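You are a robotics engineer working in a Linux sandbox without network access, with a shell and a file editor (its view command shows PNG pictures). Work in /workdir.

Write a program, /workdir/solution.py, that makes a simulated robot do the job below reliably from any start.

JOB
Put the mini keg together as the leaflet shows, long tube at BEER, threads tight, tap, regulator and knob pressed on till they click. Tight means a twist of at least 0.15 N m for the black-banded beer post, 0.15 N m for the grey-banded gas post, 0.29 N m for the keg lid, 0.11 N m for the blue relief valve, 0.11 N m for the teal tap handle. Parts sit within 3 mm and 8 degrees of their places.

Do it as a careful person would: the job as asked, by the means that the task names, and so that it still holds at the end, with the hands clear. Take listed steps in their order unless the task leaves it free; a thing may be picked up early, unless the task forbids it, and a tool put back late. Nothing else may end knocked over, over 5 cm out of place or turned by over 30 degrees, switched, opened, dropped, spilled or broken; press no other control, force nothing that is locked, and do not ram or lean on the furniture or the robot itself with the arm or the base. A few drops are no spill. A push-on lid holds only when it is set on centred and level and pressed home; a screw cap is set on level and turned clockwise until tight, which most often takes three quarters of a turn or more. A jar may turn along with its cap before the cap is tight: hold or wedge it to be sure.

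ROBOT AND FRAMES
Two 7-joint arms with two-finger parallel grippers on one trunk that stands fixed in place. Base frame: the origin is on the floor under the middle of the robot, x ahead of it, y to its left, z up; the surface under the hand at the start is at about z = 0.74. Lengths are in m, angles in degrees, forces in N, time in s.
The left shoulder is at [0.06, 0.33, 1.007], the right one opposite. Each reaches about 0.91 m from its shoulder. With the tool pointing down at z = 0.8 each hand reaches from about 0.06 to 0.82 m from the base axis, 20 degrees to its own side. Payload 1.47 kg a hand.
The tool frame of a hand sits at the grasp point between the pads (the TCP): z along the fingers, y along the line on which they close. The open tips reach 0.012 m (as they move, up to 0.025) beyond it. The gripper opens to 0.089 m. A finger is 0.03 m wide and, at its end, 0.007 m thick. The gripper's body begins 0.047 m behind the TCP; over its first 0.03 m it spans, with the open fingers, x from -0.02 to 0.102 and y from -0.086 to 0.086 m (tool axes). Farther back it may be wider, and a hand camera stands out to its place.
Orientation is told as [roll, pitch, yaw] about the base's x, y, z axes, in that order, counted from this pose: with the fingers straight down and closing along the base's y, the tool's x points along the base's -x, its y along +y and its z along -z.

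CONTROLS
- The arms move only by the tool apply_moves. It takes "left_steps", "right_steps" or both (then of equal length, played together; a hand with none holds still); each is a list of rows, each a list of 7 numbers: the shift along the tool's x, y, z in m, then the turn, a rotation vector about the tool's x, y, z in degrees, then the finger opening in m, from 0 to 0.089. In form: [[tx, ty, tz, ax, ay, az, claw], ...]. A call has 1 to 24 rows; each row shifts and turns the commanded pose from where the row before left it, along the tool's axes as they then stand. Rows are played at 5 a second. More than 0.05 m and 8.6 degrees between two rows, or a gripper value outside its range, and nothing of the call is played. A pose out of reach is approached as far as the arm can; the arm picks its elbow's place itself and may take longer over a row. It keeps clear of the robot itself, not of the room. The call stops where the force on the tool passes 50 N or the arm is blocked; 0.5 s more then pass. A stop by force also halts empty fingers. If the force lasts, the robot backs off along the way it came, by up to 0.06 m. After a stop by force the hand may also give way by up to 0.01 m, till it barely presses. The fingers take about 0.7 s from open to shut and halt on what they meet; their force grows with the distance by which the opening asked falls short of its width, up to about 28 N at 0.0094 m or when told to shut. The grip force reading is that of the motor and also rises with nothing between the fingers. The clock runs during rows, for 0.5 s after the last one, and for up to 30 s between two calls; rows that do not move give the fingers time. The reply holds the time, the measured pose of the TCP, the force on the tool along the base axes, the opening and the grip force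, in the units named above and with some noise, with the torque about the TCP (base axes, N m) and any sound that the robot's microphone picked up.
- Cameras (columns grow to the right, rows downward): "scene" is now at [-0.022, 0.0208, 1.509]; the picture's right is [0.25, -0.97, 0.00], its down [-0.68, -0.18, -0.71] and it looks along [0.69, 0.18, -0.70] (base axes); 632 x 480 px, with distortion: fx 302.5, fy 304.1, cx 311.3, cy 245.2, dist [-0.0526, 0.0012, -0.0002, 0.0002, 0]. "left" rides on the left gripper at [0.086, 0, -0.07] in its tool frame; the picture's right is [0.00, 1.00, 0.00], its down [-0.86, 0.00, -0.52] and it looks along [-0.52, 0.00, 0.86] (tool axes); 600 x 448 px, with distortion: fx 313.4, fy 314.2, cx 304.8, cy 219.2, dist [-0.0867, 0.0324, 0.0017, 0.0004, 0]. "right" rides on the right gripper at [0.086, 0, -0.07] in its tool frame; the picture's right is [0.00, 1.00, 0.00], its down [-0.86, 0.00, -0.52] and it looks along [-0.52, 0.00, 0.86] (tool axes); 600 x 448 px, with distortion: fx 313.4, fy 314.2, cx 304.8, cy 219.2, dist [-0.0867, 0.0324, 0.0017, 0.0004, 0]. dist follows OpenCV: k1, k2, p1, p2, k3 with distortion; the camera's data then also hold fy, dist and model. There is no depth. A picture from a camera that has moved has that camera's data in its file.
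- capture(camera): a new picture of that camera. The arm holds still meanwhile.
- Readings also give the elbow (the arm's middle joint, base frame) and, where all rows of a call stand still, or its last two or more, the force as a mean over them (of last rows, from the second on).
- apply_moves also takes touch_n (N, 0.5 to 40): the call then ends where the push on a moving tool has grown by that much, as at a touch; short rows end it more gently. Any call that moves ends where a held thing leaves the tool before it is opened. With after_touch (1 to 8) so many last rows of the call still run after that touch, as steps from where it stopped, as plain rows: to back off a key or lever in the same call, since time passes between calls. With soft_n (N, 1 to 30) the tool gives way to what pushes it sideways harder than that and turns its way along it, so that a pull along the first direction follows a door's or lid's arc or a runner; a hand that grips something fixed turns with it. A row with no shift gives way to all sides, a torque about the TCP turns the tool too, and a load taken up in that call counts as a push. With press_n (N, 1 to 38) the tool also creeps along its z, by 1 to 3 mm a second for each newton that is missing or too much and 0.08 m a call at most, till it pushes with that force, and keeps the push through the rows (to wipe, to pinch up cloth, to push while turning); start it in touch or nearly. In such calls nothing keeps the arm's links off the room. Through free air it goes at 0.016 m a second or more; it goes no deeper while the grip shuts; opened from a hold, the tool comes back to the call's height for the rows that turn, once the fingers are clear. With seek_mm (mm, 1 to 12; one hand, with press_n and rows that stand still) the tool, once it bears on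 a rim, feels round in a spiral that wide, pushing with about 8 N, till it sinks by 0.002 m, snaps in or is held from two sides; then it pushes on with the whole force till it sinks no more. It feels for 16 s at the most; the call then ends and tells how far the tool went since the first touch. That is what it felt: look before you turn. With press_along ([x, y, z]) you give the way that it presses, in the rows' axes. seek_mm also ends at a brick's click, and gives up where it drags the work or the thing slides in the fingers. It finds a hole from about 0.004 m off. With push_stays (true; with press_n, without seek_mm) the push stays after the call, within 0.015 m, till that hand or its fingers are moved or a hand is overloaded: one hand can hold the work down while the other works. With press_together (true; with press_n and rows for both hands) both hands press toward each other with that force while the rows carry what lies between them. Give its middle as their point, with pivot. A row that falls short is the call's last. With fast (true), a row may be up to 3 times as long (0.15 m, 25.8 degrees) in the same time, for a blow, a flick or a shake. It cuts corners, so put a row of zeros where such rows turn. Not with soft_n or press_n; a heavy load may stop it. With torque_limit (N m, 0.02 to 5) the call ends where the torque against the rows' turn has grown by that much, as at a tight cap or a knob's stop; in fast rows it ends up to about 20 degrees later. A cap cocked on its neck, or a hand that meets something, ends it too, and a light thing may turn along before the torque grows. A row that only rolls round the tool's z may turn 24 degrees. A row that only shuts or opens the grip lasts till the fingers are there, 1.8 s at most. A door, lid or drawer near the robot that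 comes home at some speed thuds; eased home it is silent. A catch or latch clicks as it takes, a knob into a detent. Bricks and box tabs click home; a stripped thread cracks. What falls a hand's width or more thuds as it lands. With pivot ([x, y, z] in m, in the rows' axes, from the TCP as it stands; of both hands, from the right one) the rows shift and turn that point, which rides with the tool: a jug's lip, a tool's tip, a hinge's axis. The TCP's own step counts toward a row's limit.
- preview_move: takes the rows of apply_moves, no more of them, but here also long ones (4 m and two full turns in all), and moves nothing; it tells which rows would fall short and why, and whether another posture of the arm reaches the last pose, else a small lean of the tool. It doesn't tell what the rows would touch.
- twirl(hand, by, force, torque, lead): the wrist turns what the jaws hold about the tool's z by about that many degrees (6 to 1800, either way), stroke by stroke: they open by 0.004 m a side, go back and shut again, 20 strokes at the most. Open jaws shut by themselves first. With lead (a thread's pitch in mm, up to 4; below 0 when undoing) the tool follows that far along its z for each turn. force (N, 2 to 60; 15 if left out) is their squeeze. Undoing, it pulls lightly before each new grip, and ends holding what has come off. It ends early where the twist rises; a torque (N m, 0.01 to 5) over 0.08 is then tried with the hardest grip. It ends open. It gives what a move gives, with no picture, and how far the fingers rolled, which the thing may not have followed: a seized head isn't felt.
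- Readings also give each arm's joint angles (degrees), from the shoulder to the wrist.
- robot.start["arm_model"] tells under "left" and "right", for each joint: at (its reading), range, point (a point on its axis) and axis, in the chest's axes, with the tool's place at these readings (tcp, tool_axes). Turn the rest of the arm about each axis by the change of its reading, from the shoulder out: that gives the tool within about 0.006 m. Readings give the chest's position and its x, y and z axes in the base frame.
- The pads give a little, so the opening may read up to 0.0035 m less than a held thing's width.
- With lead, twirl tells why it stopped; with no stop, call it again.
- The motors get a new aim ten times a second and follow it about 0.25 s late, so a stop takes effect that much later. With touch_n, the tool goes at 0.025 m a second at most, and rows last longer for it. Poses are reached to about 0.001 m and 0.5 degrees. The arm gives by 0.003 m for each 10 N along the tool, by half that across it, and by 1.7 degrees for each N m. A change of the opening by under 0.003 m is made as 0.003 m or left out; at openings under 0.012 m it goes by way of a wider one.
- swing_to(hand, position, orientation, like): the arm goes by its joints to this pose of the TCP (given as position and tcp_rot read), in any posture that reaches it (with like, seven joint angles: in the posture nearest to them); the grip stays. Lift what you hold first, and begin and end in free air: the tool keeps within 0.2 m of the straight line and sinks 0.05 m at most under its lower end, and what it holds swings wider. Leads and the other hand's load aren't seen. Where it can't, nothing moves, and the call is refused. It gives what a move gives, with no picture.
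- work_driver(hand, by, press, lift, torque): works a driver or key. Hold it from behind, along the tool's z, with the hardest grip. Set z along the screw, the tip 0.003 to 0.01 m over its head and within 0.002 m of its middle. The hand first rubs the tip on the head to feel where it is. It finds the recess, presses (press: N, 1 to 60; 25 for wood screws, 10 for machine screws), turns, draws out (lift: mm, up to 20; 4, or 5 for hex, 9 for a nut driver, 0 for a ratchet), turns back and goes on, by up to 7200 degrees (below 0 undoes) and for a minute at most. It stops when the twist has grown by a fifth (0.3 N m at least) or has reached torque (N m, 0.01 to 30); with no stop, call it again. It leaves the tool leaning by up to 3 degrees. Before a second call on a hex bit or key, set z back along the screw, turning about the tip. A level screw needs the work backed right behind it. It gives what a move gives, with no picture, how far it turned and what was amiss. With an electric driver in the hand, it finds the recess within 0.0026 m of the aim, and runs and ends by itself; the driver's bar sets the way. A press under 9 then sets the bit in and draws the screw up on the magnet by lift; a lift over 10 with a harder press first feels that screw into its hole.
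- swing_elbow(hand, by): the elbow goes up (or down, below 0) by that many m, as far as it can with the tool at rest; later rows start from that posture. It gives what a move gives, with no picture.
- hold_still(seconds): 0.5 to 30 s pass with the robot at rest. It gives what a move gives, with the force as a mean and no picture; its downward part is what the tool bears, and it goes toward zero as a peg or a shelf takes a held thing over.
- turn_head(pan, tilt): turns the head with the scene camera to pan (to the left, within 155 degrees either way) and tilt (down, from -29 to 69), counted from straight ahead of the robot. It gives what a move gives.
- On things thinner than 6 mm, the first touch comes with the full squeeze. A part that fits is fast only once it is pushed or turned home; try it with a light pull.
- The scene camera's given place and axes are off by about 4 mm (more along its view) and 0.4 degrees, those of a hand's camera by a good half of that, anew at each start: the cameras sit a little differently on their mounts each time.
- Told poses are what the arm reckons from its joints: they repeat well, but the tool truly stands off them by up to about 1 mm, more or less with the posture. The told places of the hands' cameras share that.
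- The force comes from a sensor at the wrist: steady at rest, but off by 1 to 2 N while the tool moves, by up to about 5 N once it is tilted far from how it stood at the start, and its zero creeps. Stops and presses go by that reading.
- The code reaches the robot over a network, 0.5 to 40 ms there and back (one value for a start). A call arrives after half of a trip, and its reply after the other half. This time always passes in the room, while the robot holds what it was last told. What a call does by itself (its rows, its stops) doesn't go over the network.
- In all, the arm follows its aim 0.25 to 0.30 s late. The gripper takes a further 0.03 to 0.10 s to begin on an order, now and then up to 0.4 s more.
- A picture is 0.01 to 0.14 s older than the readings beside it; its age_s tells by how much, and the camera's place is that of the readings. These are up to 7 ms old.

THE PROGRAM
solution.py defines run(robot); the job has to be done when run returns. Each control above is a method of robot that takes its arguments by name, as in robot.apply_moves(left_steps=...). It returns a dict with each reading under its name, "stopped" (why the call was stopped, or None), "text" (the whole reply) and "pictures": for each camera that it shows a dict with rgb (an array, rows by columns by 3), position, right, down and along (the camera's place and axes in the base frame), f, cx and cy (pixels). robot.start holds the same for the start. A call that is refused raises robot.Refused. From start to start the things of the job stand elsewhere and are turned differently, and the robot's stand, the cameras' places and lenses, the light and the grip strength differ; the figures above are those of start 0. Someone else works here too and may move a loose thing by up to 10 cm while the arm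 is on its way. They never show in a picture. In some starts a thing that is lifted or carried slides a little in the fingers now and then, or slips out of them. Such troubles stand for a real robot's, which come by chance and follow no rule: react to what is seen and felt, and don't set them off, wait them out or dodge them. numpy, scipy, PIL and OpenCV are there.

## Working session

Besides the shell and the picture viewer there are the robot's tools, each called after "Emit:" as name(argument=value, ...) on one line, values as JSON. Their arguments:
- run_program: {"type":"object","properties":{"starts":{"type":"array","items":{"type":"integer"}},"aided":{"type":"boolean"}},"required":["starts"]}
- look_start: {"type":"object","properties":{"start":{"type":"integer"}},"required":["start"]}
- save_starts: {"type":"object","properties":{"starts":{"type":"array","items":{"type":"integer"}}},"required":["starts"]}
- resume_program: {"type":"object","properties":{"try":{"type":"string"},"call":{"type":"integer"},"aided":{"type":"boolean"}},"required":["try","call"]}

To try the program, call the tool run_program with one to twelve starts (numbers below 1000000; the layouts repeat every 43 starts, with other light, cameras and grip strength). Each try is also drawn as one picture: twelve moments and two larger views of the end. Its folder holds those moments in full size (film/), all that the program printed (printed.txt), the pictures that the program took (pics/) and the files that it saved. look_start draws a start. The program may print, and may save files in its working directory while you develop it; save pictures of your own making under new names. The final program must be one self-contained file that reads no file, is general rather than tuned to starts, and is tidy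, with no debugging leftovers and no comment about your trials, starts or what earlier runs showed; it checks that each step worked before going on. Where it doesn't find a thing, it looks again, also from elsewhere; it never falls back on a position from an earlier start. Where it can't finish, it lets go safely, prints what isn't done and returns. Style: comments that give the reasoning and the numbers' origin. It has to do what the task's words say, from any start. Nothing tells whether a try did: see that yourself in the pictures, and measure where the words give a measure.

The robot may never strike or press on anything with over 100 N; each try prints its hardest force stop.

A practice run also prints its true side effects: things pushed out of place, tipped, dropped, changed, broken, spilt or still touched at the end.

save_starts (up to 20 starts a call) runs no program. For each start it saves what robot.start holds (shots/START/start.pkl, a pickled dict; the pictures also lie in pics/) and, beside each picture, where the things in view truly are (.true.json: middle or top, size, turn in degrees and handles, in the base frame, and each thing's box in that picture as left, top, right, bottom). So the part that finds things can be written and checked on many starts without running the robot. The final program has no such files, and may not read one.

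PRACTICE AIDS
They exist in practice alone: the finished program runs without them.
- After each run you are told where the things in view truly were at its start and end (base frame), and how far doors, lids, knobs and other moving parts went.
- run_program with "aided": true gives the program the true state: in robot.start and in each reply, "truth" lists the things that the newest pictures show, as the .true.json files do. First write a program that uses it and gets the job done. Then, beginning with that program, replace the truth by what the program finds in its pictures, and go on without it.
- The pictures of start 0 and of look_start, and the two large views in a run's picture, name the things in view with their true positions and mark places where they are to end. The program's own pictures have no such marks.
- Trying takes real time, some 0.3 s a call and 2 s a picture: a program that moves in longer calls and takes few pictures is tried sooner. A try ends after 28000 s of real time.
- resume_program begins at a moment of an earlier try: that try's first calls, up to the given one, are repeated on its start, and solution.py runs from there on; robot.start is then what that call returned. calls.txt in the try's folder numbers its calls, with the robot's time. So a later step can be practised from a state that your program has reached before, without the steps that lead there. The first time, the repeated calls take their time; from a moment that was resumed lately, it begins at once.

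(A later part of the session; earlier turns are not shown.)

```bash
cd /workdir && cat src/e_arm.py src/f_plan.py
```

```text
# ---------------------------------------------------------------------------------------------- the arms

class Arm:
    """One arm with its camera."""

    def __init__(self, robot, side):
        self.robot, self.side, self.sign = robot, side, 1 if side == "left" else -1
        self.shoulder = np.array([0.06, 0.33 * self.sign, 1.007])
        self.home = np.array([0.34, 0.58 * self.sign, 1.1, 30.0 * self.sign, 0])  # out of the way
        self.reply = robot.start
        self.aim = self.position, self.axes  # the commanded pose, which the rows build on
        self.claw = min(self.gap, 0.089)
        self.mount, self.cast = np.zeros(6), np.zeros(2)  # how its camera sits and tints
        self.held = None  # the part in the fingers, in the tool frame
        self.parked = False
        self.clicked = False
        self.misses = np.zeros((0, 5))  # poses at which something went wrong

    def reading(self, name):
        return np.array(self.reply[f"{self.side}_{name}"], float)

    @property
    def gap(self):
        return float(self.reading("finger_gap"))

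    @property
    def position(self):
        return self.reading("position")

    @property
    def axes(self):
        return Rotation.from_euler("xyz", self.reading("tcp_rot"), degrees=True).as_matrix() * [-1, 1, -1]

    @property
    def pose(self):
        """The commanded pose. Its heading is not wrapped: it counts the turns of the last joint."""
        position, axes = self.aim
        rough = self.azimuth(position) + self.sign * self.reading("joint angles")[6]
        heading = rough + wrap(bearing(axes[:, 1]) + 90 - rough)
        return np.array([*position, heading, np.degrees(np.arctan2(axes[2, 0], -axes[2, 2]))])

    @property
    def load(self):
        """The held part in the base frame."""
        return self.held.moved(self.axes, self.position)

    def grips(self, width):
        """Whether the fingers stand at that width. The pads give, and a hexagon is 4 mm wider over its corners."""
        return abs(self.gap - width) < min(0.005, 0.3 * width)

    def missed(self, pose, why):
        """Notes a pose, so that others are preferred from now on, and gives the mishap."""
        self.misses = np.vstack([self.misses, pose])
        return Mishap(why)

    def azimuth(self, points):
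        return bearing(points[..., :3] - self.shoulder)

    def stretch(self, poses):
        """How far shoulder and wrist are apart. The wrist lies 0.247 behind the TCP and 0.076 beside the tool's axis."""
        fingers = axes_of(poses)[..., 2]
        span = poses[..., :3] - 0.247 * fingers - self.shoulder
        along = (span * fingers).sum(-1)
        return np.hypot(np.linalg.norm(span - along[..., None] * fingers, axis=-1) - 0.076, along)

    def wrist(self, poses):
        """The bend of the wrist and the turn of the last joint with the elbow up. Upper arm and forearm are
        0.298 and 0.351 long, and the forearm's axis dips by 12.7 degrees more than its line."""
        axes = axes_of(poses)
        fingers, forearm = axes[..., 2], poses[..., :3] - self.shoulder
        for _ in range(4):
            outward = unit(forearm - fingers * (forearm * fingers).sum(-1, keepdims=True))
            span = poses[..., :3] - 0.247 * fingers - 0.076 * outward - self.shoulder
            length = np.linalg.norm(span, axis=-1)
            corner = np.arccos(np.clip((length ** 2 + 0.351 ** 2 - 0.298 ** 2) / (2 * 0.351 * length), -1, 1))
            forearm = tool_axes(bearing(span), 90 - 12.7 + np.degrees(np.arcsin(span[..., 2] / length) - corner))[..., 2]
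        bend = np.degrees(np.arccos(np.clip((forearm * fingers).sum(-1), -1, 1)))
        return bend, np.degrees(np.arctan2((forearm * axes[..., 1]).sum(-1), (forearm * axes[..., 0]).sum(-1)))

    def supple(self, poses):
        """Whether the wrist gets to each pose with some room: the last joint has 175 degrees either way, and
        a wrist that comes out straight may bend on to the wrong side."""
        bend, turn = self.wrist(poses)
        return (bend > 14) & (abs(turn) < WRIST)

    def crossing(self, poses):
        """How far the wrist is over on the other side, or too close before the trunk; there the elbow folds over."""
        wrist = poses[..., :3] - 0.247 * axes_of(poses)[..., 2]
        across = -self.sign * wrist[..., 1]
        return np.maximum(across - 0.1, np.minimum(0.32 - wrist[..., 0], across + 0.25))

    def within_reach(self, poses):
        """Draws poses that lie too far out toward the shoulder."""
        poses = poses.copy()
        for _ in range(8):
            excess = np.maximum(self.stretch(poses) - REACH, 0)
            poses[..., :3] -= level(self.azimuth(poses)) * excess[..., None]
        return poses

    def points(self, poses, gap, extra=()):
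        """The hand, further points of the tool frame, and the underside of the forearm at each pose."""
        axes = axes_of(poses)
        hand = poses[:, None, :3] + np.vstack([hand_points(round(gap, 3)), *extra]) @ axes.transpose(0, 2, 1)
        fingers = axes[:, :, 2]
        back = self.shoulder - poses[:, :3] + 0.247 * fingers
        wrist = self.shoulder - back + 0.076 * unit(back - fingers * (back * fingers).sum(1, keepdims=True))
        # The forearm is 45 mm in radius; the elbow lies at least 60 mm over the middle of the line to the shoulder.
        spine = wrist[:, None] + (self.shoulder + 0.12 * UP - wrist)[:, None] * np.linspace(0, 0.5, 8)[:, None]
        across = unit(np.cross(back, UP))[:, None]
        return np.hstack([hand] + [spine + 0.045 * (across * np.sin(a) - UP * np.cos(a)) for a in (-1.4, -0.7, 0, 0.7, 1.4)])

    def call(self, control, aim=None, free=False, **arguments):
        """The aim is reckoned from the rows, since under load the arm stands off it; a stop puts it where the
        tool is. In free air the arm rests within 0.5 mm of it, and it is drawn a third of the way to the reading."""
        try:
            self.reply = getattr(self.robot, control)(**arguments)
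        except self.robot.Refused as refusal:
            raise Mishap(f"{control} was refused: {refusal}")
        self.aim, stopped = (self.position, self.axes), self.reply["stopped"]
        self.clicked |= any(sound in self.reply["text"].partition("heard:")[2] for sound in ("snap", "click"))
        if aim and not stopped:
            shift, turn = self.position - aim[0], Rotation.from_matrix(aim[1].T @ self.axes).as_rotvec()
            if not free:
                self.aim = aim
            elif np.linalg.norm(shift) < 0.002 and np.linalg.norm(turn) < 0.025:
                self.aim = aim[0] + shift / 3, aim[1] @ Rotation.from_rotvec(turn / 3).as_matrix()
        if self.held and "left the tool" in (stopped or ""):
            kind, self.held = self.held.kind, None
            raise Mishap(f"the {kind} slipped out")
        return stopped

    def play(self, poses, claws=None, **options):
        """Goes through the poses; returns why it was stopped, or None."""
        return self.send([(pose[:3], axes_of(pose)) for pose in poses], claws, **options)

    def send(self, frames, claws=None, **options):
        self.parked = False
        claws = np.broadcast_to(self.claw if claws is None else claws, len(frames)).clip(0, 0.089)
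        for first in range(0, len(frames), 24):
            rows, (position, axes) = [], self.aim
            for (there, turned), self.claw in zip(frames[first:first + 24], claws[first:]):
                turn = Rotation.from_matrix(axes.T @ turned).as_rotvec(degrees=True)
                rows.append(np.round([*axes.T @ (there - position), *turn, self.claw], 6).tolist())
                position, axes = there, turned
            stopped = self.call("apply_moves", (position, axes), **{f"{self.side}_steps": rows}, **options)
            if stopped:
                return stopped
        return None

    def stay(self, rows=2, claw=None, **options):
        """Rows that stand still: to work the fingers, to press, or to read a mean force."""
        return self.send([self.aim] * rows, claw, **options)

    def line(self, goal, stride=0.03, turn=7.0, settle=0, **options):
        """Moves straight to the pose."""
        return self.play(between(self.pose, goal, stride, turn) + [goal] * settle, **options)

    def lower(self, depth, force, stride=0.002):
        """Goes straight down until it touches something with that force; tells whether it did."""
        return self.line(shifted(self.pose, -depth * UP), stride, touch_n=force) is not None

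    def press(self, force, **options):
        """Presses straight down and lets up again."""
        self.stay(1 if options else 8, press_n=force, press_along=(self.axes.T @ -UP).tolist(), **options)
        # The arm gives by 0.3 mm a newton along the tool and by half that across it, so the aim lies beyond the reading.
        load = self.axes.T @ self.reading("contact_force")
        self.aim = self.position - self.axes @ (load * [0.15, 0.15, 0.3]) * MM, self.axes
        self.send([(self.position, self.axes)] * 2)
        if self.reading("contact_force")[2] > 6:
            self.line(shifted(self.pose, self.reading("contact_force")[2] * 0.3 * MM * UP), settle=1)

    def pull(self):
        """Tells by a light pull whether the part in the fingers is fast; if it is not, it ends lifted by 10 mm."""
        down, height = self.pose, self.position[2]
        fast = self.line(shifted(down, 0.01 * UP), 1.25 * MM, touch_n=5) is not None and self.position[2] < height + 0.004
        if fast:
            self.line(np.append(at_height(down, min(height, self.position[2])), down[3:]))
        return fast

    def twist(self, point):
        """The torque on the hand about the upright through that point, against a clockwise turn."""
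        return (self.reading("wrist_torque") + np.cross(self.position - point, self.reading("contact_force")))[2]

    def raise_elbow(self):
        """The elbow wanders as the arm works, which uses up the wrist's range; this takes it back up."""
        if abs(self.reading("joint angles")[2]) > 40:
            self.call("swing_elbow", hand=self.side, by=0.3)

    def untwist(self):
        """Where the arm has slipped into another posture, it goes up and swings back to the plain one, off to its side."""
        joints = self.reading("joint angles")
        if joints[5] < 0 or abs(joints[2]) > 100:
            self.line(self.within_reach(shifted(self.pose, (1.17 - self.position[2]) * UP)), free=True)
            rotation = Rotation.from_matrix(axes_of(self.home) * [-1, 1, -1]).as_euler("xyz", degrees=True)
            self.call("swing_to", hand=self.side, position=[*self.home[:2], 1.17], orientation=rotation.tolist(),
                      like=[-42, -10, 0, 90, 0, 100, 0])

    def look(self):
        """A picture from the hand, with the fingers left out of all matching."""
        self.reply = {**self.reply, **self.robot.capture(camera=self.side)}
        view = View(self.reply["pictures"][self.side], self.mount, (self.position, self.axes), self.cast)
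        for box in finger_boxes(self.gap):
            view.hide(self.position + corners(box + np.array([[-MM], [MM]])) @ self.axes.T)
        return view

    def viewpoint(self, target, heading, tilt, height):
        """A pose with the camera at that height over the target, which then shows above the finger tips."""
        axes = tool_axes(heading, tilt)
        sight = axes @ unit(np.array([-0.34, 0, 1]))
        return self.within_reach(np.array([*target + sight * height / sight[2] - axes @ CAMERA, heading, tilt], float))


def between(start, goal, stride, turn):
    """Poses in even steps from just after the start to the goal."""
    change = goal - start
    count = int(np.ceil(max(np.linalg.norm(change[:3]) / stride, np.hypot(*change[3:]) / turn, 1)))
    return [start + change * share for share in np.arange(1, count + 1) / count]


def through(corners, stride, turn):
    """Poses along the corners, with a pause at each, so that it is not cut."""
    path = []
    for here, there in zip(corners, corners[1:]):
        if abs(there - here).max() > 0.002:
            path += between(here, there, stride, turn) + [there]
    return np.array(path + corners[-1:])


# ---------------------------------------------------------------------------------------------- planning

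# How far from where it stood the keg may be slid. At 5 cm it would be out of place, and tightening can add 7 mm.
LEEWAYS = (0.026, 0.038)
Move = namedtuple("Move", "cost arm hold piece pick goal place")


class Room:
    """What stands on the table, and the choice of grips and poses among it."""

    def __init__(self, arms):
        self.arms = arms
        self.keg, self.leaflet = Keg(), Leaflet()
        self.loose = []  # the parts that are not on the keg yet
        self.fixtures = []
        self.stand = []
        self.keg_home = None

    def fence(self):
        """Keeps the hands away from what belongs to the bench: the flat valve rest to the
        right of the keg, and the neighbouring kits and their cards, half a metre to each side."""
        self.keg_home = self.keg.site(MIDDLE, TABLE)
        x, y = self.keg_home[:2]
        self.fixtures = [[x - 0.03, y - 0.27, x - 0.03, y - 0.27, 0.025, TABLE + 0.01]]
        for side, card in ((-1, 0.53), (1, 0.61)):
            self.fixtures += [[x - 0.3, y + side * 0.68, x + 0.4, y + side * 0.68, 0.1, 0.95],
                              [x + 0.27, y + side * card, x + 0.27, y + side * 0.9, 0.1, 1.0]]

    def table(self):
        """Spots all over the free table, 4 mm apart. Its front edge is 0.24 before the keg."""
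        spots = self.keg_home + mesh(np.arange(-0.232, 0.3, 0.004), around(0.52, 0.004), [0])
        return spots[(clearance(spots[:, None] + 0.02 * UP, [*self.keg.columns(), *self.fixtures]) > 0.003)
                     & (self.leaflet.clearance(spots[:, None]) > 0)]

    def likely(self, piece):
        """A weight for a sighting: less for a fallen part, and less toward the neighbouring kits and under the leaflet."""
        x, y, _ = piece.middle - self.keg_home
        fallen = 0.6 if piece.kind == "long tube" else 0.9  # any straight edge looks somewhat like that tube
        return (1 if abs(piece.lean) < 5 else fallen) * (1 if x < 0.255 and abs(y) < 0.445 else 0.4)

    def note_stand(self):
        """The stand shows by what is in it: the long tube at one end, a poppet at the other."""
        feet = np.array([piece.foot for piece in self.loose if TABLE + 0.005 < piece.foot[2] and piece.upright])
        if len(feet) > 1 and not self.stand:
            spans = apart(feet[:, None], feet)
            a, b = feet[list(np.unravel_index(spans.argmax(), spans.shape))]
            if 0.08 < spans.max() < 0.16:
                reach = unit(at_height(b - a, 0)) * (0.152 - spans.max())
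                self.stand = [[*(a - reach)[:2], *(b + reach)[:2], 0.034, STAND]]

    def clearance(self, points, without=None, keg=True):
        """For each set of points, the least distance to anything on the table but that part."""
        parts = [column for piece in self.loose if piece is not without for column in piece.columns()]
        columns = parts + (list(self.keg.columns()) if keg else []) + self.fixtures + self.stand
        return np.minimum(clearance(points, columns), self.leaflet.clearance(points))

    def costs(self, arm, poses, hold, rise, without=None):
        """How awkward each pose is for working on the held part there; infinite where it can't be done."""
        stretch = np.maximum(arm.stretch(poses), arm.stretch(shifted(poses, rise * UP)))
        missed = (abs(wrap(poses[:, None] - arm.misses)) < [0.03, 0.03, 0.12, 25, 8]).all(2).sum(1)
        able = np.flatnonzero(arm.supple(poses) & (stretch <= REACH) & (arm.crossing(poses) < 0.09)
                              & (TILTS[0] < poses[:, 4]) & (poses[:, 4] < TILTS[1]))
        costs = np.full(len(poses), np.inf)
        if len(able):
            sight = CAMERA + (hold.piece.middle - CAMERA) * np.linspace(0, 0.6, 6)[:, None]
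            points = arm.points(poses[able], hold.opening, [sight])
            room = np.where(points[..., 2].min(1) > TABLE, self.clearance(points, without), 0)
            bend, turn = arm.wrist(poses[able])
            costs[able] = (np.where(room > 0.5 * MM, 3 * (1 - room.clip(0, 0.02) / 0.02) ** 2, np.inf)
                           + (turn / 170) ** 4 + (30 - bend).clip(0) / 10 + 15 * (stretch[able] - 0.6).clip(0)
                           + 15 * (0.33 - stretch[able]).clip(0) + 15 * arm.crossing(poses[able]).clip(0) + 6 * missed[able])
        return costs

    def best_pose(self, arm, hold, goal, rise, without=None, prefer=None):
        """The cost of the hand's best pose for the held part being where the goal is, and that pose."""
        poses = hold.choices(goal)
        costs = self.costs(arm, poses, hold, rise, without)
        if prefer == "room to turn":  # a screw's first stroke follows at once, clockwise
            free = np.isfinite(costs) & (wrap(poses[:, 3] - arm.azimuth(poses)) > 15 - WRIST)
            run = np.cumprod([np.roll(free, shift) for shift in range(24)], axis=0).sum(0)
            costs = costs + 2 * (1 - run / 24) ** 2
        elif prefer is not None:
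            costs = costs + abs(wrap(poses[:, 3] - prefer)) / 300
        return costs.min(), poses[costs.argmin()]

    def handling(self, piece, grip, shift=None):
        """The cost, arm, hold and pose to work on something with a nearly upright hand. One that is
        to be shifted is taken with the fingers closing along the shift: so they keep it from tipping."""
        options = []
        for arm in self.arms:
            for hold in (Hold(piece.kind, tilt, grip) for tilt in (0, 5, 10, 20)):
                poses = hold.choices(piece) if shift is None else hold.poses(piece.foot, bearing(shift) + np.array([-90, 90]))
                costs = self.costs(arm, poses, hold, hold.rise)
                if shift is not None:
                    costs[arm.stretch(shifted(poses, shift + hold.rise * UP)) > REACH] = np.inf
                options.append((costs.min() + hold.tilt / 4 + 0.5 * arm.parked, arm, hold, poses[costs.argmin()]))
        return min(options, key=lambda option: option[0])

    def holds(self, piece):
        """The ways to take the part, the plainest first, each with its cost."""
        kind, nosed = piece.kind, piece.nose is not None
        if piece.lying:  # standing it up takes a quarter turn of the hand, so it starts from far to one side
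            for tilt in (0, -30, 60, -35, 65, 30, -25, 55):
                for way in (1, -1):
                    # From the side of its foot, the pads' low corner has to reach on to a slender part's wide end.
                    grip = np.add(LYING[kind][1:], [0, 19 * (way * tilt > 0 and kind in TOPPLERS)])
                    yield 1 + abs(tilt) / 60, Hold(kind, tilt, tuple(grip), way * 90 if nosed else None, way * piece.lean)
        elif not piece.upright:
            for tilt in (60, -30):
                yield 2, Hold(kind, tilt, (GRIPS[kind][0], 2), lean=180)
        else:
            for tilt in (0, 5, -5, 10, -10, 15, 20, -20, 25, 30, -30, 35, 40, 45, 50, 55):
                for turn in (0, 180) if nosed else (None,) if kind != "gasket" or abs(tilt) <= 10 else ():
                    yield abs(tilt) / (2 if kind == "gasket" else 15), Hold(kind, tilt, None, turn)  # a tilted pad misses its low wall
            # With the spout or gauge in the way of the fingers, the pin on top can be taken from any side.
            for tilt in (0, 10, -10, 20, 30, 40, 50) if nosed else ():
                for turn in np.arange(0, 360, 15.0):
                    yield 3 + abs(tilt) / 15, Hold(kind, tilt, PINS[kind], turn)

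    def goal(self, step, hold):
        """The part as it rests on its place; one that falls into it, as far down as the fingers can go with it."""
        height = step.rest if step.fixing else max(step.rest, step.entry + 1.5 * MM - hold.lowest)
        nose = level(self.keg.place[2] + 180) if step.kind in NOSES else None
        return Piece(step.kind, self.keg.site(step.site, height), UP, nose)

    def grips(self, piece):
        """The holds and arms that get at the part where it is, each with the least that a move with it costs."""
        for cost, hold in self.holds(piece):
            for arm in self.arms:
                picking, _ = self.best_pose(arm, hold, piece, hold.rise, piece)
                if np.isfinite(picking):
                    yield cost + picking + 0.3 * arm.parked, arm, hold

    def move(self, piece, grips, target):
        """The best of these grips to take the part to a target, which is its step or a stop on the table; None if none does."""
        best = None
        for cost, arm, hold in grips:
            if best and cost >= best.cost:
                continue
            goal, rise, prefer = target, 0.04, None
            if isinstance(target, Step):
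                goal, prefer = self.goal(target, hold), "room to turn" if target.fixing == "screw" else None
                rise = max(target.entry + 0.015 - goal.foot[2], hold.clear)
            placing, place = self.best_pose(arm, hold, goal, rise, piece, prefer)
            if cost + placing < (best.cost if best else np.inf):
                best = Move(cost + placing, arm, hold, piece, None, goal, place)
        return best and best._replace(pick=self.best_pose(best.arm, best.hold, piece, best.hold.rise, piece, best.place[3])[1])

    def free_spots(self, piece):
        """Places on the table's near half, roomiest first, where a part can be put down."""
        spots = self.keg_home + mesh(np.arange(-0.17, 0.03, 0.02), around(0.3, 0.02), [0])
        room = self.clearance(spots[:, None] + 0.015 * UP, piece) - 0.1 * abs(spots[:, 1])
        room[apart(spots, piece.foot) < 0.05 * piece.upright] = -1
        found = []
        while len(found) < 5 and room.max() > piece.shape.radius:
            found.append(spots[room.argmax()])
            room[apart(spots, found[-1]) < 0.08] = -1
        return found

    def stops(self, piece, upright):
        """The part as it could be put down on its way: upright, or lying so that an arm gets at it from the side of its top."""
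        for spot in self.free_spots(piece):
            if upright:
                for heading in np.arange(0, 360, 45.0) if piece.kind in NOSES else [0]:
                    yield Piece.at(piece.kind, np.append(spot, heading), 0)
            else:
                lean = piece.lean if piece.lying else LYING[piece.kind][0]
                for arm in self.arms:
                    for aside in (-70, 70):
                        yield Piece.at(piece.kind, np.append(spot, arm.azimuth(spot) + aside + 180 * (lean < 0)), lean)

    def plan(self, piece, step):
        """The next move for a part: onto the keg, or else to a stop from where that is easier. None if there is none."""
        grips = sorted(self.grips(piece), key=lambda grip: grip[0])
        best = self.move(piece, grips, step) if piece.upright or piece.kind in TOPPLERS else None
        if best and best.cost < 9:
            return best
        for upright in (True,) if piece.upright else (False,) if piece.kind in TOPPLERS else (True, False):
            firsts = filter(None, (self.move(piece, grips, stop) for stop in self.stops(piece, upright)))
            for first in sorted(firsts, key=lambda move: move.cost)[:12]:
                stop = first.goal
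                second = self.move(stop, self.grips(stop), step if upright or piece.kind in TOPPLERS else Piece.at(stop.kind, stop.place, 0))
                total = first.cost + 3 + (second.cost if second else 20)
                if total < (best.cost if best else np.inf) and (second or not piece.upright):
                    best = first._replace(cost=total)
                    if second and second.cost < 5:
                        break
            if best:
                return best
        return None

    def room_for(self, piece):
        """The slide of the keg, within its leeway and over free table, after which a hand gets at the
        part best; with the arm, hold and pose that take the keg by its neck or lid. None if none helps."""
        start, best, least = self.keg.place, None, np.inf
        neck, width = Piece("lid", self.keg.site(MIDDLE, DECK)), 2 * (NECK if self.keg.tops[MIDDLE][0] is NECK else SHAPES["lid"]).radius
        outline = self.keg.site(MIDDLE, TABLE + 0.005) + 0.102 * level(np.arange(0, 360, 5.0))
        gap = min(self.clearance(outline[None], keg=False)[0], 0.004)
        for leeway, way in mesh(LEEWAYS, np.arange(0, 360, 30.0)):
            shift = at_height(self.keg_home + leeway * level(way) - start, 0)
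            if np.linalg.norm(shift) > 0.008 and self.clearance(outline + shift * np.linspace(0.2, 1, 5)[:, None, None], keg=False).min() >= gap:
                cost, *handling = self.handling(neck, (width / MM, 8), shift)
                self.keg.place = start + shift
                cost = cost / 4 + 150 * leeway + min((grip[0] for grip in self.grips(piece)), default=np.inf)
                self.keg.place = start
                if cost < least:
                    best, least = (shift, *handling), cost
        return best

    def clearing(self, piece):
        """The move that takes a neighbour out of a part's way, or None."""
        loose = self.loose
        for other in sorted(loose, key=lambda other: apart(other.middle, piece.middle))[1:4]:
            self.loose = [one for one in loose if one is not other]
            helps, self.loose = any(self.grips(piece)), loose
            if helps and other.place[2] < TABLE + 0.005:
                grips = list(self.grips(other))
                moves = [move for move in (self.move(other, grips, stop) for stop in self.stops(other, other.upright)) if move]
                if moves:
                    return min(moves, key=lambda move: move.cost)
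        return None

    def swing(self, arm, hold, foot, through=None):
        """The widest range of headings, highest first, over which the hand can turn the part on its axis."""
        headings = arm.azimuth(foot) + around(160, 10)
        free = np.isfinite(self.costs(arm, hold.poses(foot, headings), hold, hold.clear))
        edges = np.flatnonzero(np.diff([0, *free, 0])).reshape(-1, 2)
        ranges = [(headings[end - 1], headings[first]) for first, end in edges]
        if through is not None:
            ranges = [(high, low) for high, low in ranges if low - 10 <= through <= high + 10] or [(through, through)]
        return max(ranges, key=lambda pair: pair[0] - pair[1], default=(0, 0))

    def turner(self, kind, foot, arm=None, hold=None):
        """The arm and the hold that turn a part on the keg in the fewest strokes, the present ones if they are nearly as good."""
        def cost(pair):
            high, low = self.swing(*pair, foot)
            return 360 / max(high - low - 40, 1) + abs(pair[1].tilt) / 4 + 0.6 * (pair[1] is not hold) + 0.6 * (pair[0] is not arm)
        fresh = [(other, Hold(kind, tilt)) for other in self.arms for tilt in (0, 5, 10, 15, 20)]
        return min(fresh + ([(arm, hold)] if hold else []), key=cost)
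```

```bash
cd /workdir && sed -n 1,290p src/g_job.py
```

```text
# ---------------------------------------------------------------------------------------------- the work

# Where the camera looks, ahead of the keg and to the arm's side of it: first, and if a part is missing then.
SWEEPS = [((0.15, 0.13), (0.13, 0.34), (-0.01, 0.34), (-0.04, 0.1)), ((0.22, 0.02), (0.2, 0.25), (0.03, 0.46), (-0.13, 0.2))]
# Offsets at which a tube's or poppet's tip tries its hole, which takes it from about 1 mm off.
PECKS = np.vstack([np.zeros(3), 1.4 * MM * level(np.arange(0, 360, 60.0)), 2.7 * MM * level(np.arange(0, 360, 30.0))])


class Job:
    def __init__(self, robot):
        self.robot = robot
        self.arms = [Arm(robot, "right"), Arm(robot, "left")]
        self.room = Room(self.arms)
        self.keg = self.room.keg
        self.steps = list(STEPS)  # those still to do
        self.move = None  # the latest one in which a part was taken
        self.offered = None  # the part that is due, once it has been lowered onto its place

    def run(self):
        self.insist(self.first_look)
        while self.steps:
            self.do(self.steps[0])
            self.keg.add(self.steps.pop(0))
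            self.room.loose = [piece for piece in self.room.loose if any(step.kind == piece.kind for step in self.steps)]
        for arm in self.arms:
            self.insist(self.park, arm)

    def insist(self, action, *arguments):
        """Gives a move or a look that is cut short two more tries."""
        for _ in range(2):
            try:
                return action(*arguments)
            except Mishap as mishap:
                print(mishap)
                self.let_go()
        return action(*arguments)

    def do(self, step):
        """Works at a step until it has felt right and the part is seen on its place."""
        seated = self.offered = None
        for arm in self.arms:
            arm.clicked = False
        for _ in range(10):
            try:
                firm = self.finish(step, seated) if seated else self.mount(step)
            except Mishap as mishap:
                print(f"{step.kind}: {mishap}")
                self.let_go()
                firm = False
            again, seated = seated is not None, self.insist(self.inspect, step)
            if firm and seated and (seated.foot[2] < step.home + 0.004 or again and step.fixing):
                return
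            if not seated or again and not firm:
                self.insist(self.survey)
                if step.kind not in self.missing() and not (firm and self.doubtful(step)):
                    seated = None
                elif firm:  # it is nowhere else, so it is where it was felt
                    return
        raise Mishap("too many tries")

    def doubtful(self, step):
        return all(piece.score < 0.25 for piece in self.room.loose if piece.kind == step.kind)

    # ------------------------------------------------------------------ getting about

    def fly(self, arm, goal, claw=0.0):
        """Goes up, across at the lowest height that leaves 25 mm to everything, and down. Where the wrist would not
        follow on the straight way, the hand crosses nearly upright. The fingers take their new opening once they are up."""
        arm.raise_elbow()
        arm.untwist()
        start, goal = arm.pose, goal.copy()
        goal[3] = arm.azimuth(goal) + wrap(goal[3] - arm.azimuth(goal))
        load, most = [arm.held.points()] if arm.held else [], -1
        pending = list(self.offered.columns()) if self.offered and not arm.held else []
        for height in max(start[2], goal[2]) + np.arange(0, 0.45, 0.015):
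            corners = [shifted(pose, (height - pose[2]) * UP) for pose in (start, goal)]
            if not arm.supple(arm.within_reach(through(corners, 0.02, 4))).all():
                corners[1:1] = [np.append(pose[:4], np.clip(pose[4], -8, 8)) for pose in corners]
            points = arm.points(arm.within_reach(through(corners, 0.02, 8)), max(arm.gap, claw), load)
            room = min(self.room.clearance(points).min(), clearance(points, pending).min(), points[..., 2].min() - TABLE)
            if room > most:
                most, best = room, corners
            if room > 0.025 or height > 1.25:
                break
        path = arm.within_reach(through([start, *best, goal], *((0.04, 8.0) if arm.held else (0.07, 18.0))))
        claws = np.where(np.maximum.accumulate(path[:, 2]) < best[0][2] - 0.003, arm.claw, claw)
        if arm.play(path, claws, fast=not arm.held, free=True):
            raise arm.missed(goal, "the arm was stopped on its way")
        if np.linalg.norm(arm.position - path[-1, :3]) > 0.005 or abs(arm.pose - path[-1])[3:].max() > 3:
            arm.call("swing_elbow", hand=arm.side, by=0.3)
            arm.line(path[-1], settle=2, free=True)
            if np.linalg.norm(arm.position - path[-1, :3]) > 0.005:
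                raise arm.missed(goal, "the arm fell short")

    def park(self, arm):
        if not arm.parked:
            self.fly(arm, arm.home)
            arm.parked = True

    def travel(self, arm, goal, claw=0.0):
        for other in self.arms:
            if other is not arm:
                self.park(other)
        self.fly(arm, goal, claw)

    def rise(self, arm, height):
        """Goes straight up, as far as the arm reaches."""
        goal = shifted(arm.pose, height * UP)
        while arm.stretch(goal) > REACH + 0.005 and goal[2] > arm.position[2] + 0.01:
            goal[2] -= 0.005
        arm.line(goal, stride=0.02, free=True)

    def let_go(self):
        """Puts a carried part back where it came from, and opens and lifts the hands."""
        for arm in self.arms:
            if arm.held:
                try:
                    self.put_back(self.move)
                except Mishap:
                    arm.held = None
            if not arm.parked:
                arm.stay(1, claw=max(arm.claw, arm.gap + 0.012))
                self.rise(arm, 0.04)

    # ------------------------------------------------------------------ looking round

    def find_keg(self):
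        """Spots the keg and the leaflet with the head, well enough to steer clear of them."""
        for arm in self.arms:
            self.park(arm)
        self.robot.turn_head(pan=0, tilt=50)
        scene = View(self.robot.capture(camera="scene")["pictures"]["scene"])
        if self.keg.spot(scene) < 0.3:
            raise Mishap("the keg was not seen")
        return scene

    def first_look(self):
        """Each hand looks at the keg from three sides, which also tells how its camera sits, and over its half of the table."""
        self.room.leaflet.fit([self.find_keg()], self.keg.place + [0.22, 0, 0], 0.08, 14)
        seen_at, close_ups, views = self.keg.place.copy(), [], []
        for arm in self.arms:
            target, close = self.keg.site(MIDDLE, DECK + 0.012), []
            for turn, tilt, height in ((-100, 0, 0.2), (100, 0, 0.2), (0, 20, 0.17)):
                self.travel(arm, arm.viewpoint(target, arm.azimuth(target) + turn, tilt, height))
                close.append(arm.look())
            self.keg.fit(close, 0.018, 9)
            wide = self.sweep(arm, SWEEPS[0])
            arm.mount = self.keg.calibrate(close, finger_tip(wide))
            arm.cast = self.keg.cast(close)
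            for view in close + wide:
                view.remount(arm.mount)
                view.cast = arm.cast
            close_ups += close
            views += close + wide
        self.keg.learn(close_ups)
        # The head sees the leaflet off by as much as the keg.
        self.room.leaflet.fit(views, self.room.leaflet.place + (self.keg.place - seen_at) * [1, 1, 0], 0.008, 2)
        self.room.fence()
        self.take_stock(views)

    def sweep(self, arm, targets):
        """Pictures of the arm's half of the table."""
        views = []
        for ahead, aside in targets:
            self.travel(arm, arm.viewpoint(self.keg.site(MIDDLE, TABLE) + [ahead, aside * arm.sign, 0], 0.0, 22.0, 0.38))
            views.append(arm.look())
        return views

    def missing(self):
        wanted = [step.kind for step in self.steps]
        for piece in self.room.loose:
            wanted.remove(piece.kind)
        return wanted

    def survey(self):
        """Looks over the table anew. If the part that is due is not seen, it looks from other places too,
        and then on top of the keg, where steel on steel makes every sighting doubtful."""
        views, kind = [], self.steps[0].kind
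        for targets in SWEEPS:
            for arm in sorted(self.arms, key=lambda arm: arm.parked):
                views += self.sweep(arm, targets)
            self.take_stock(views)
            if kind not in self.missing():
                return
        views.append(self.view_keg(arm))
        found = [pair for lean in (0, *FALLEN[kind]) for pair in sightings(views, self.keg, kind, self.keg.deck(), lean)]
        score, piece = max(found, key=lambda pair: pair[0], default=(0, None))
        if score > 0.2:
            piece.score = 0.0
            self.room.loose.append(piece)

    def take_stock(self, views):
        """Finds the parts that are still loose, upright or fallen over."""
        wanted = [step.kind for step in self.steps]
        spots, found = self.room.table(), []
        taken = occupied(views, self.keg, spots)
        for kind in dict.fromkeys(wanted):
            found += sightings(views, self.keg, kind, spots + (IN_STAND.get(kind, TABLE) - TABLE) * UP, 0)
            for lean in FALLEN[kind]:
                found += sightings(views, self.keg, kind, taken, lean)
        self.found = found = [(score * self.room.likely(piece), piece) for score, piece in found]
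        self.room.loose = []
        for score, piece in share_out(found, wanted):
            piece.score = score
            self.room.loose += [piece] * int(score > 0.14)
        if "gas post" in wanted:
            posts = sorted(((pallor(views, self.keg, piece), piece) for piece in self.room.loose if piece.shape is POST), key=lambda pair: pair[0])
            for (pale, piece), kind in zip(posts, ("beer post", "gas post")):
                piece.kind = "gas post" if len(posts) == 1 and pale > 0.2 else kind
        self.room.note_stand()

    def view_keg(self, arm, aslant=False):
        """Looks down on the keg and finds its place anew; with the head first if it is not near where it was."""
        for least in (0.8, 0.6):
            target, height = self.keg.site(MIDDLE, DECK + 0.03), 0.2 + (arm.held.shape.height if arm.held else 0)
            self.travel(arm, arm.viewpoint(target, *((arm.azimuth(target), 50.0, 0.15) if aslant else (0.0, 20.0, height))))
            view = arm.look()
            if arm.held:
                view.hide(arm.load.points())
            if self.keg.follow(view, 0.045, 30, least):
                return view
            self.find_keg()
        raise Mishap("the keg was not found again")

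    def inspect(self, step):
        """The part as it is seen on its place on the keg, or None."""
        view = self.view_keg(min(self.arms, key=lambda arm: arm.parked), aslant=step.kind == "gasket")
        if step.kind == "gasket":
            return gasket_on(view, self.keg, step)
        return part_on(view, self.keg, step) if self.offered else None

    # ------------------------------------------------------------------ taking and putting down

    def fetch(self, step):
        """Picks the part up, by way of the table if no one grip serves both ends."""
        for _ in range(8):
            pieces = [piece for piece in self.room.loose if piece.kind == step.kind]
            if not pieces:
                raise Mishap("it was not found")
            move = self.room.plan(pieces[0], step) or self.make_room(pieces[0])
            if move and self.approach(move.arm, move.hold, move.pick, move.piece):
                self.take(move)
                if move.goal.foot[2] > TABLE + 0.031:
                    return move
                self.put_down(move)
        raise Mishap("it could not be fetched")

    def make_room(self, piece):
        """Slides the keg away from a part that no hand gets at, or else gives the move that takes a neighbour away."""
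        slide = self.room.room_for(piece)
        if not slide:
            move = self.room.clearing(piece)
            if not move:
                raise Mishap("no hand gets at it")
            return move
        shift, arm, hold, pose = slide
        self.travel(arm, shifted(pose, hold.rise * UP), hold.opening)
        self.descend(arm, hold, pose)
        self.grasp(arm, hold.width)
        # The hand takes some 10 N of the keg's weight. It lags behind its aim under that load, which is made up for.
        start, goal = arm.position, arm.position + shift
        arm.line(shifted(arm.pose, 0.006 * UP), 0.002)
        for _ in range(2):
            arm.line(shifted(arm.pose, at_height(goal - arm.position, 0)), 0.004, settle=1)
            if arm.position[2] > start[2] + 0.006:  # it tips
                break
        self.keg.place = self.keg.place + at_height(arm.position - start, 0)
        arm.line(np.append(at_height(arm.position, start[2]), arm.pose[3:]), 0.002, settle=1)
        self.release(arm, hold)
        self.view_keg(arm)
        return None

    def approach(self, arm, hold, pose, piece):
        """Looks at the part from just over it and lowers the open fingers round it.
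        Tells False instead if it stands elsewhere than planned for."""
        self.travel(arm, shifted(pose, hold.rise * UP), hold.opening)
        view = arm.look()
        found = self.confirm(view, piece)
        if not found:
            raise arm.missed(pose, "it is no longer where it was")
        if piece.kind == "gas post" and piece in self.room.loose and self.mistaken(view, found):
            for other in self.room.loose:
                if other.shape is POST:
                    other.kind = "beer post" if other is piece else "gas post"
            return False
        turned, moved = wrap(found.heading - piece.heading) * (piece.lying or piece.nose is not None), apart(found.middle, piece.middle)
        before, piece.foot, piece.axis, piece.nose = piece.axis, found.foot, found.axis, found.nose
        if moved > 0.005 or abs(turned) > 10 or found.axis @ before < 0.9:
```

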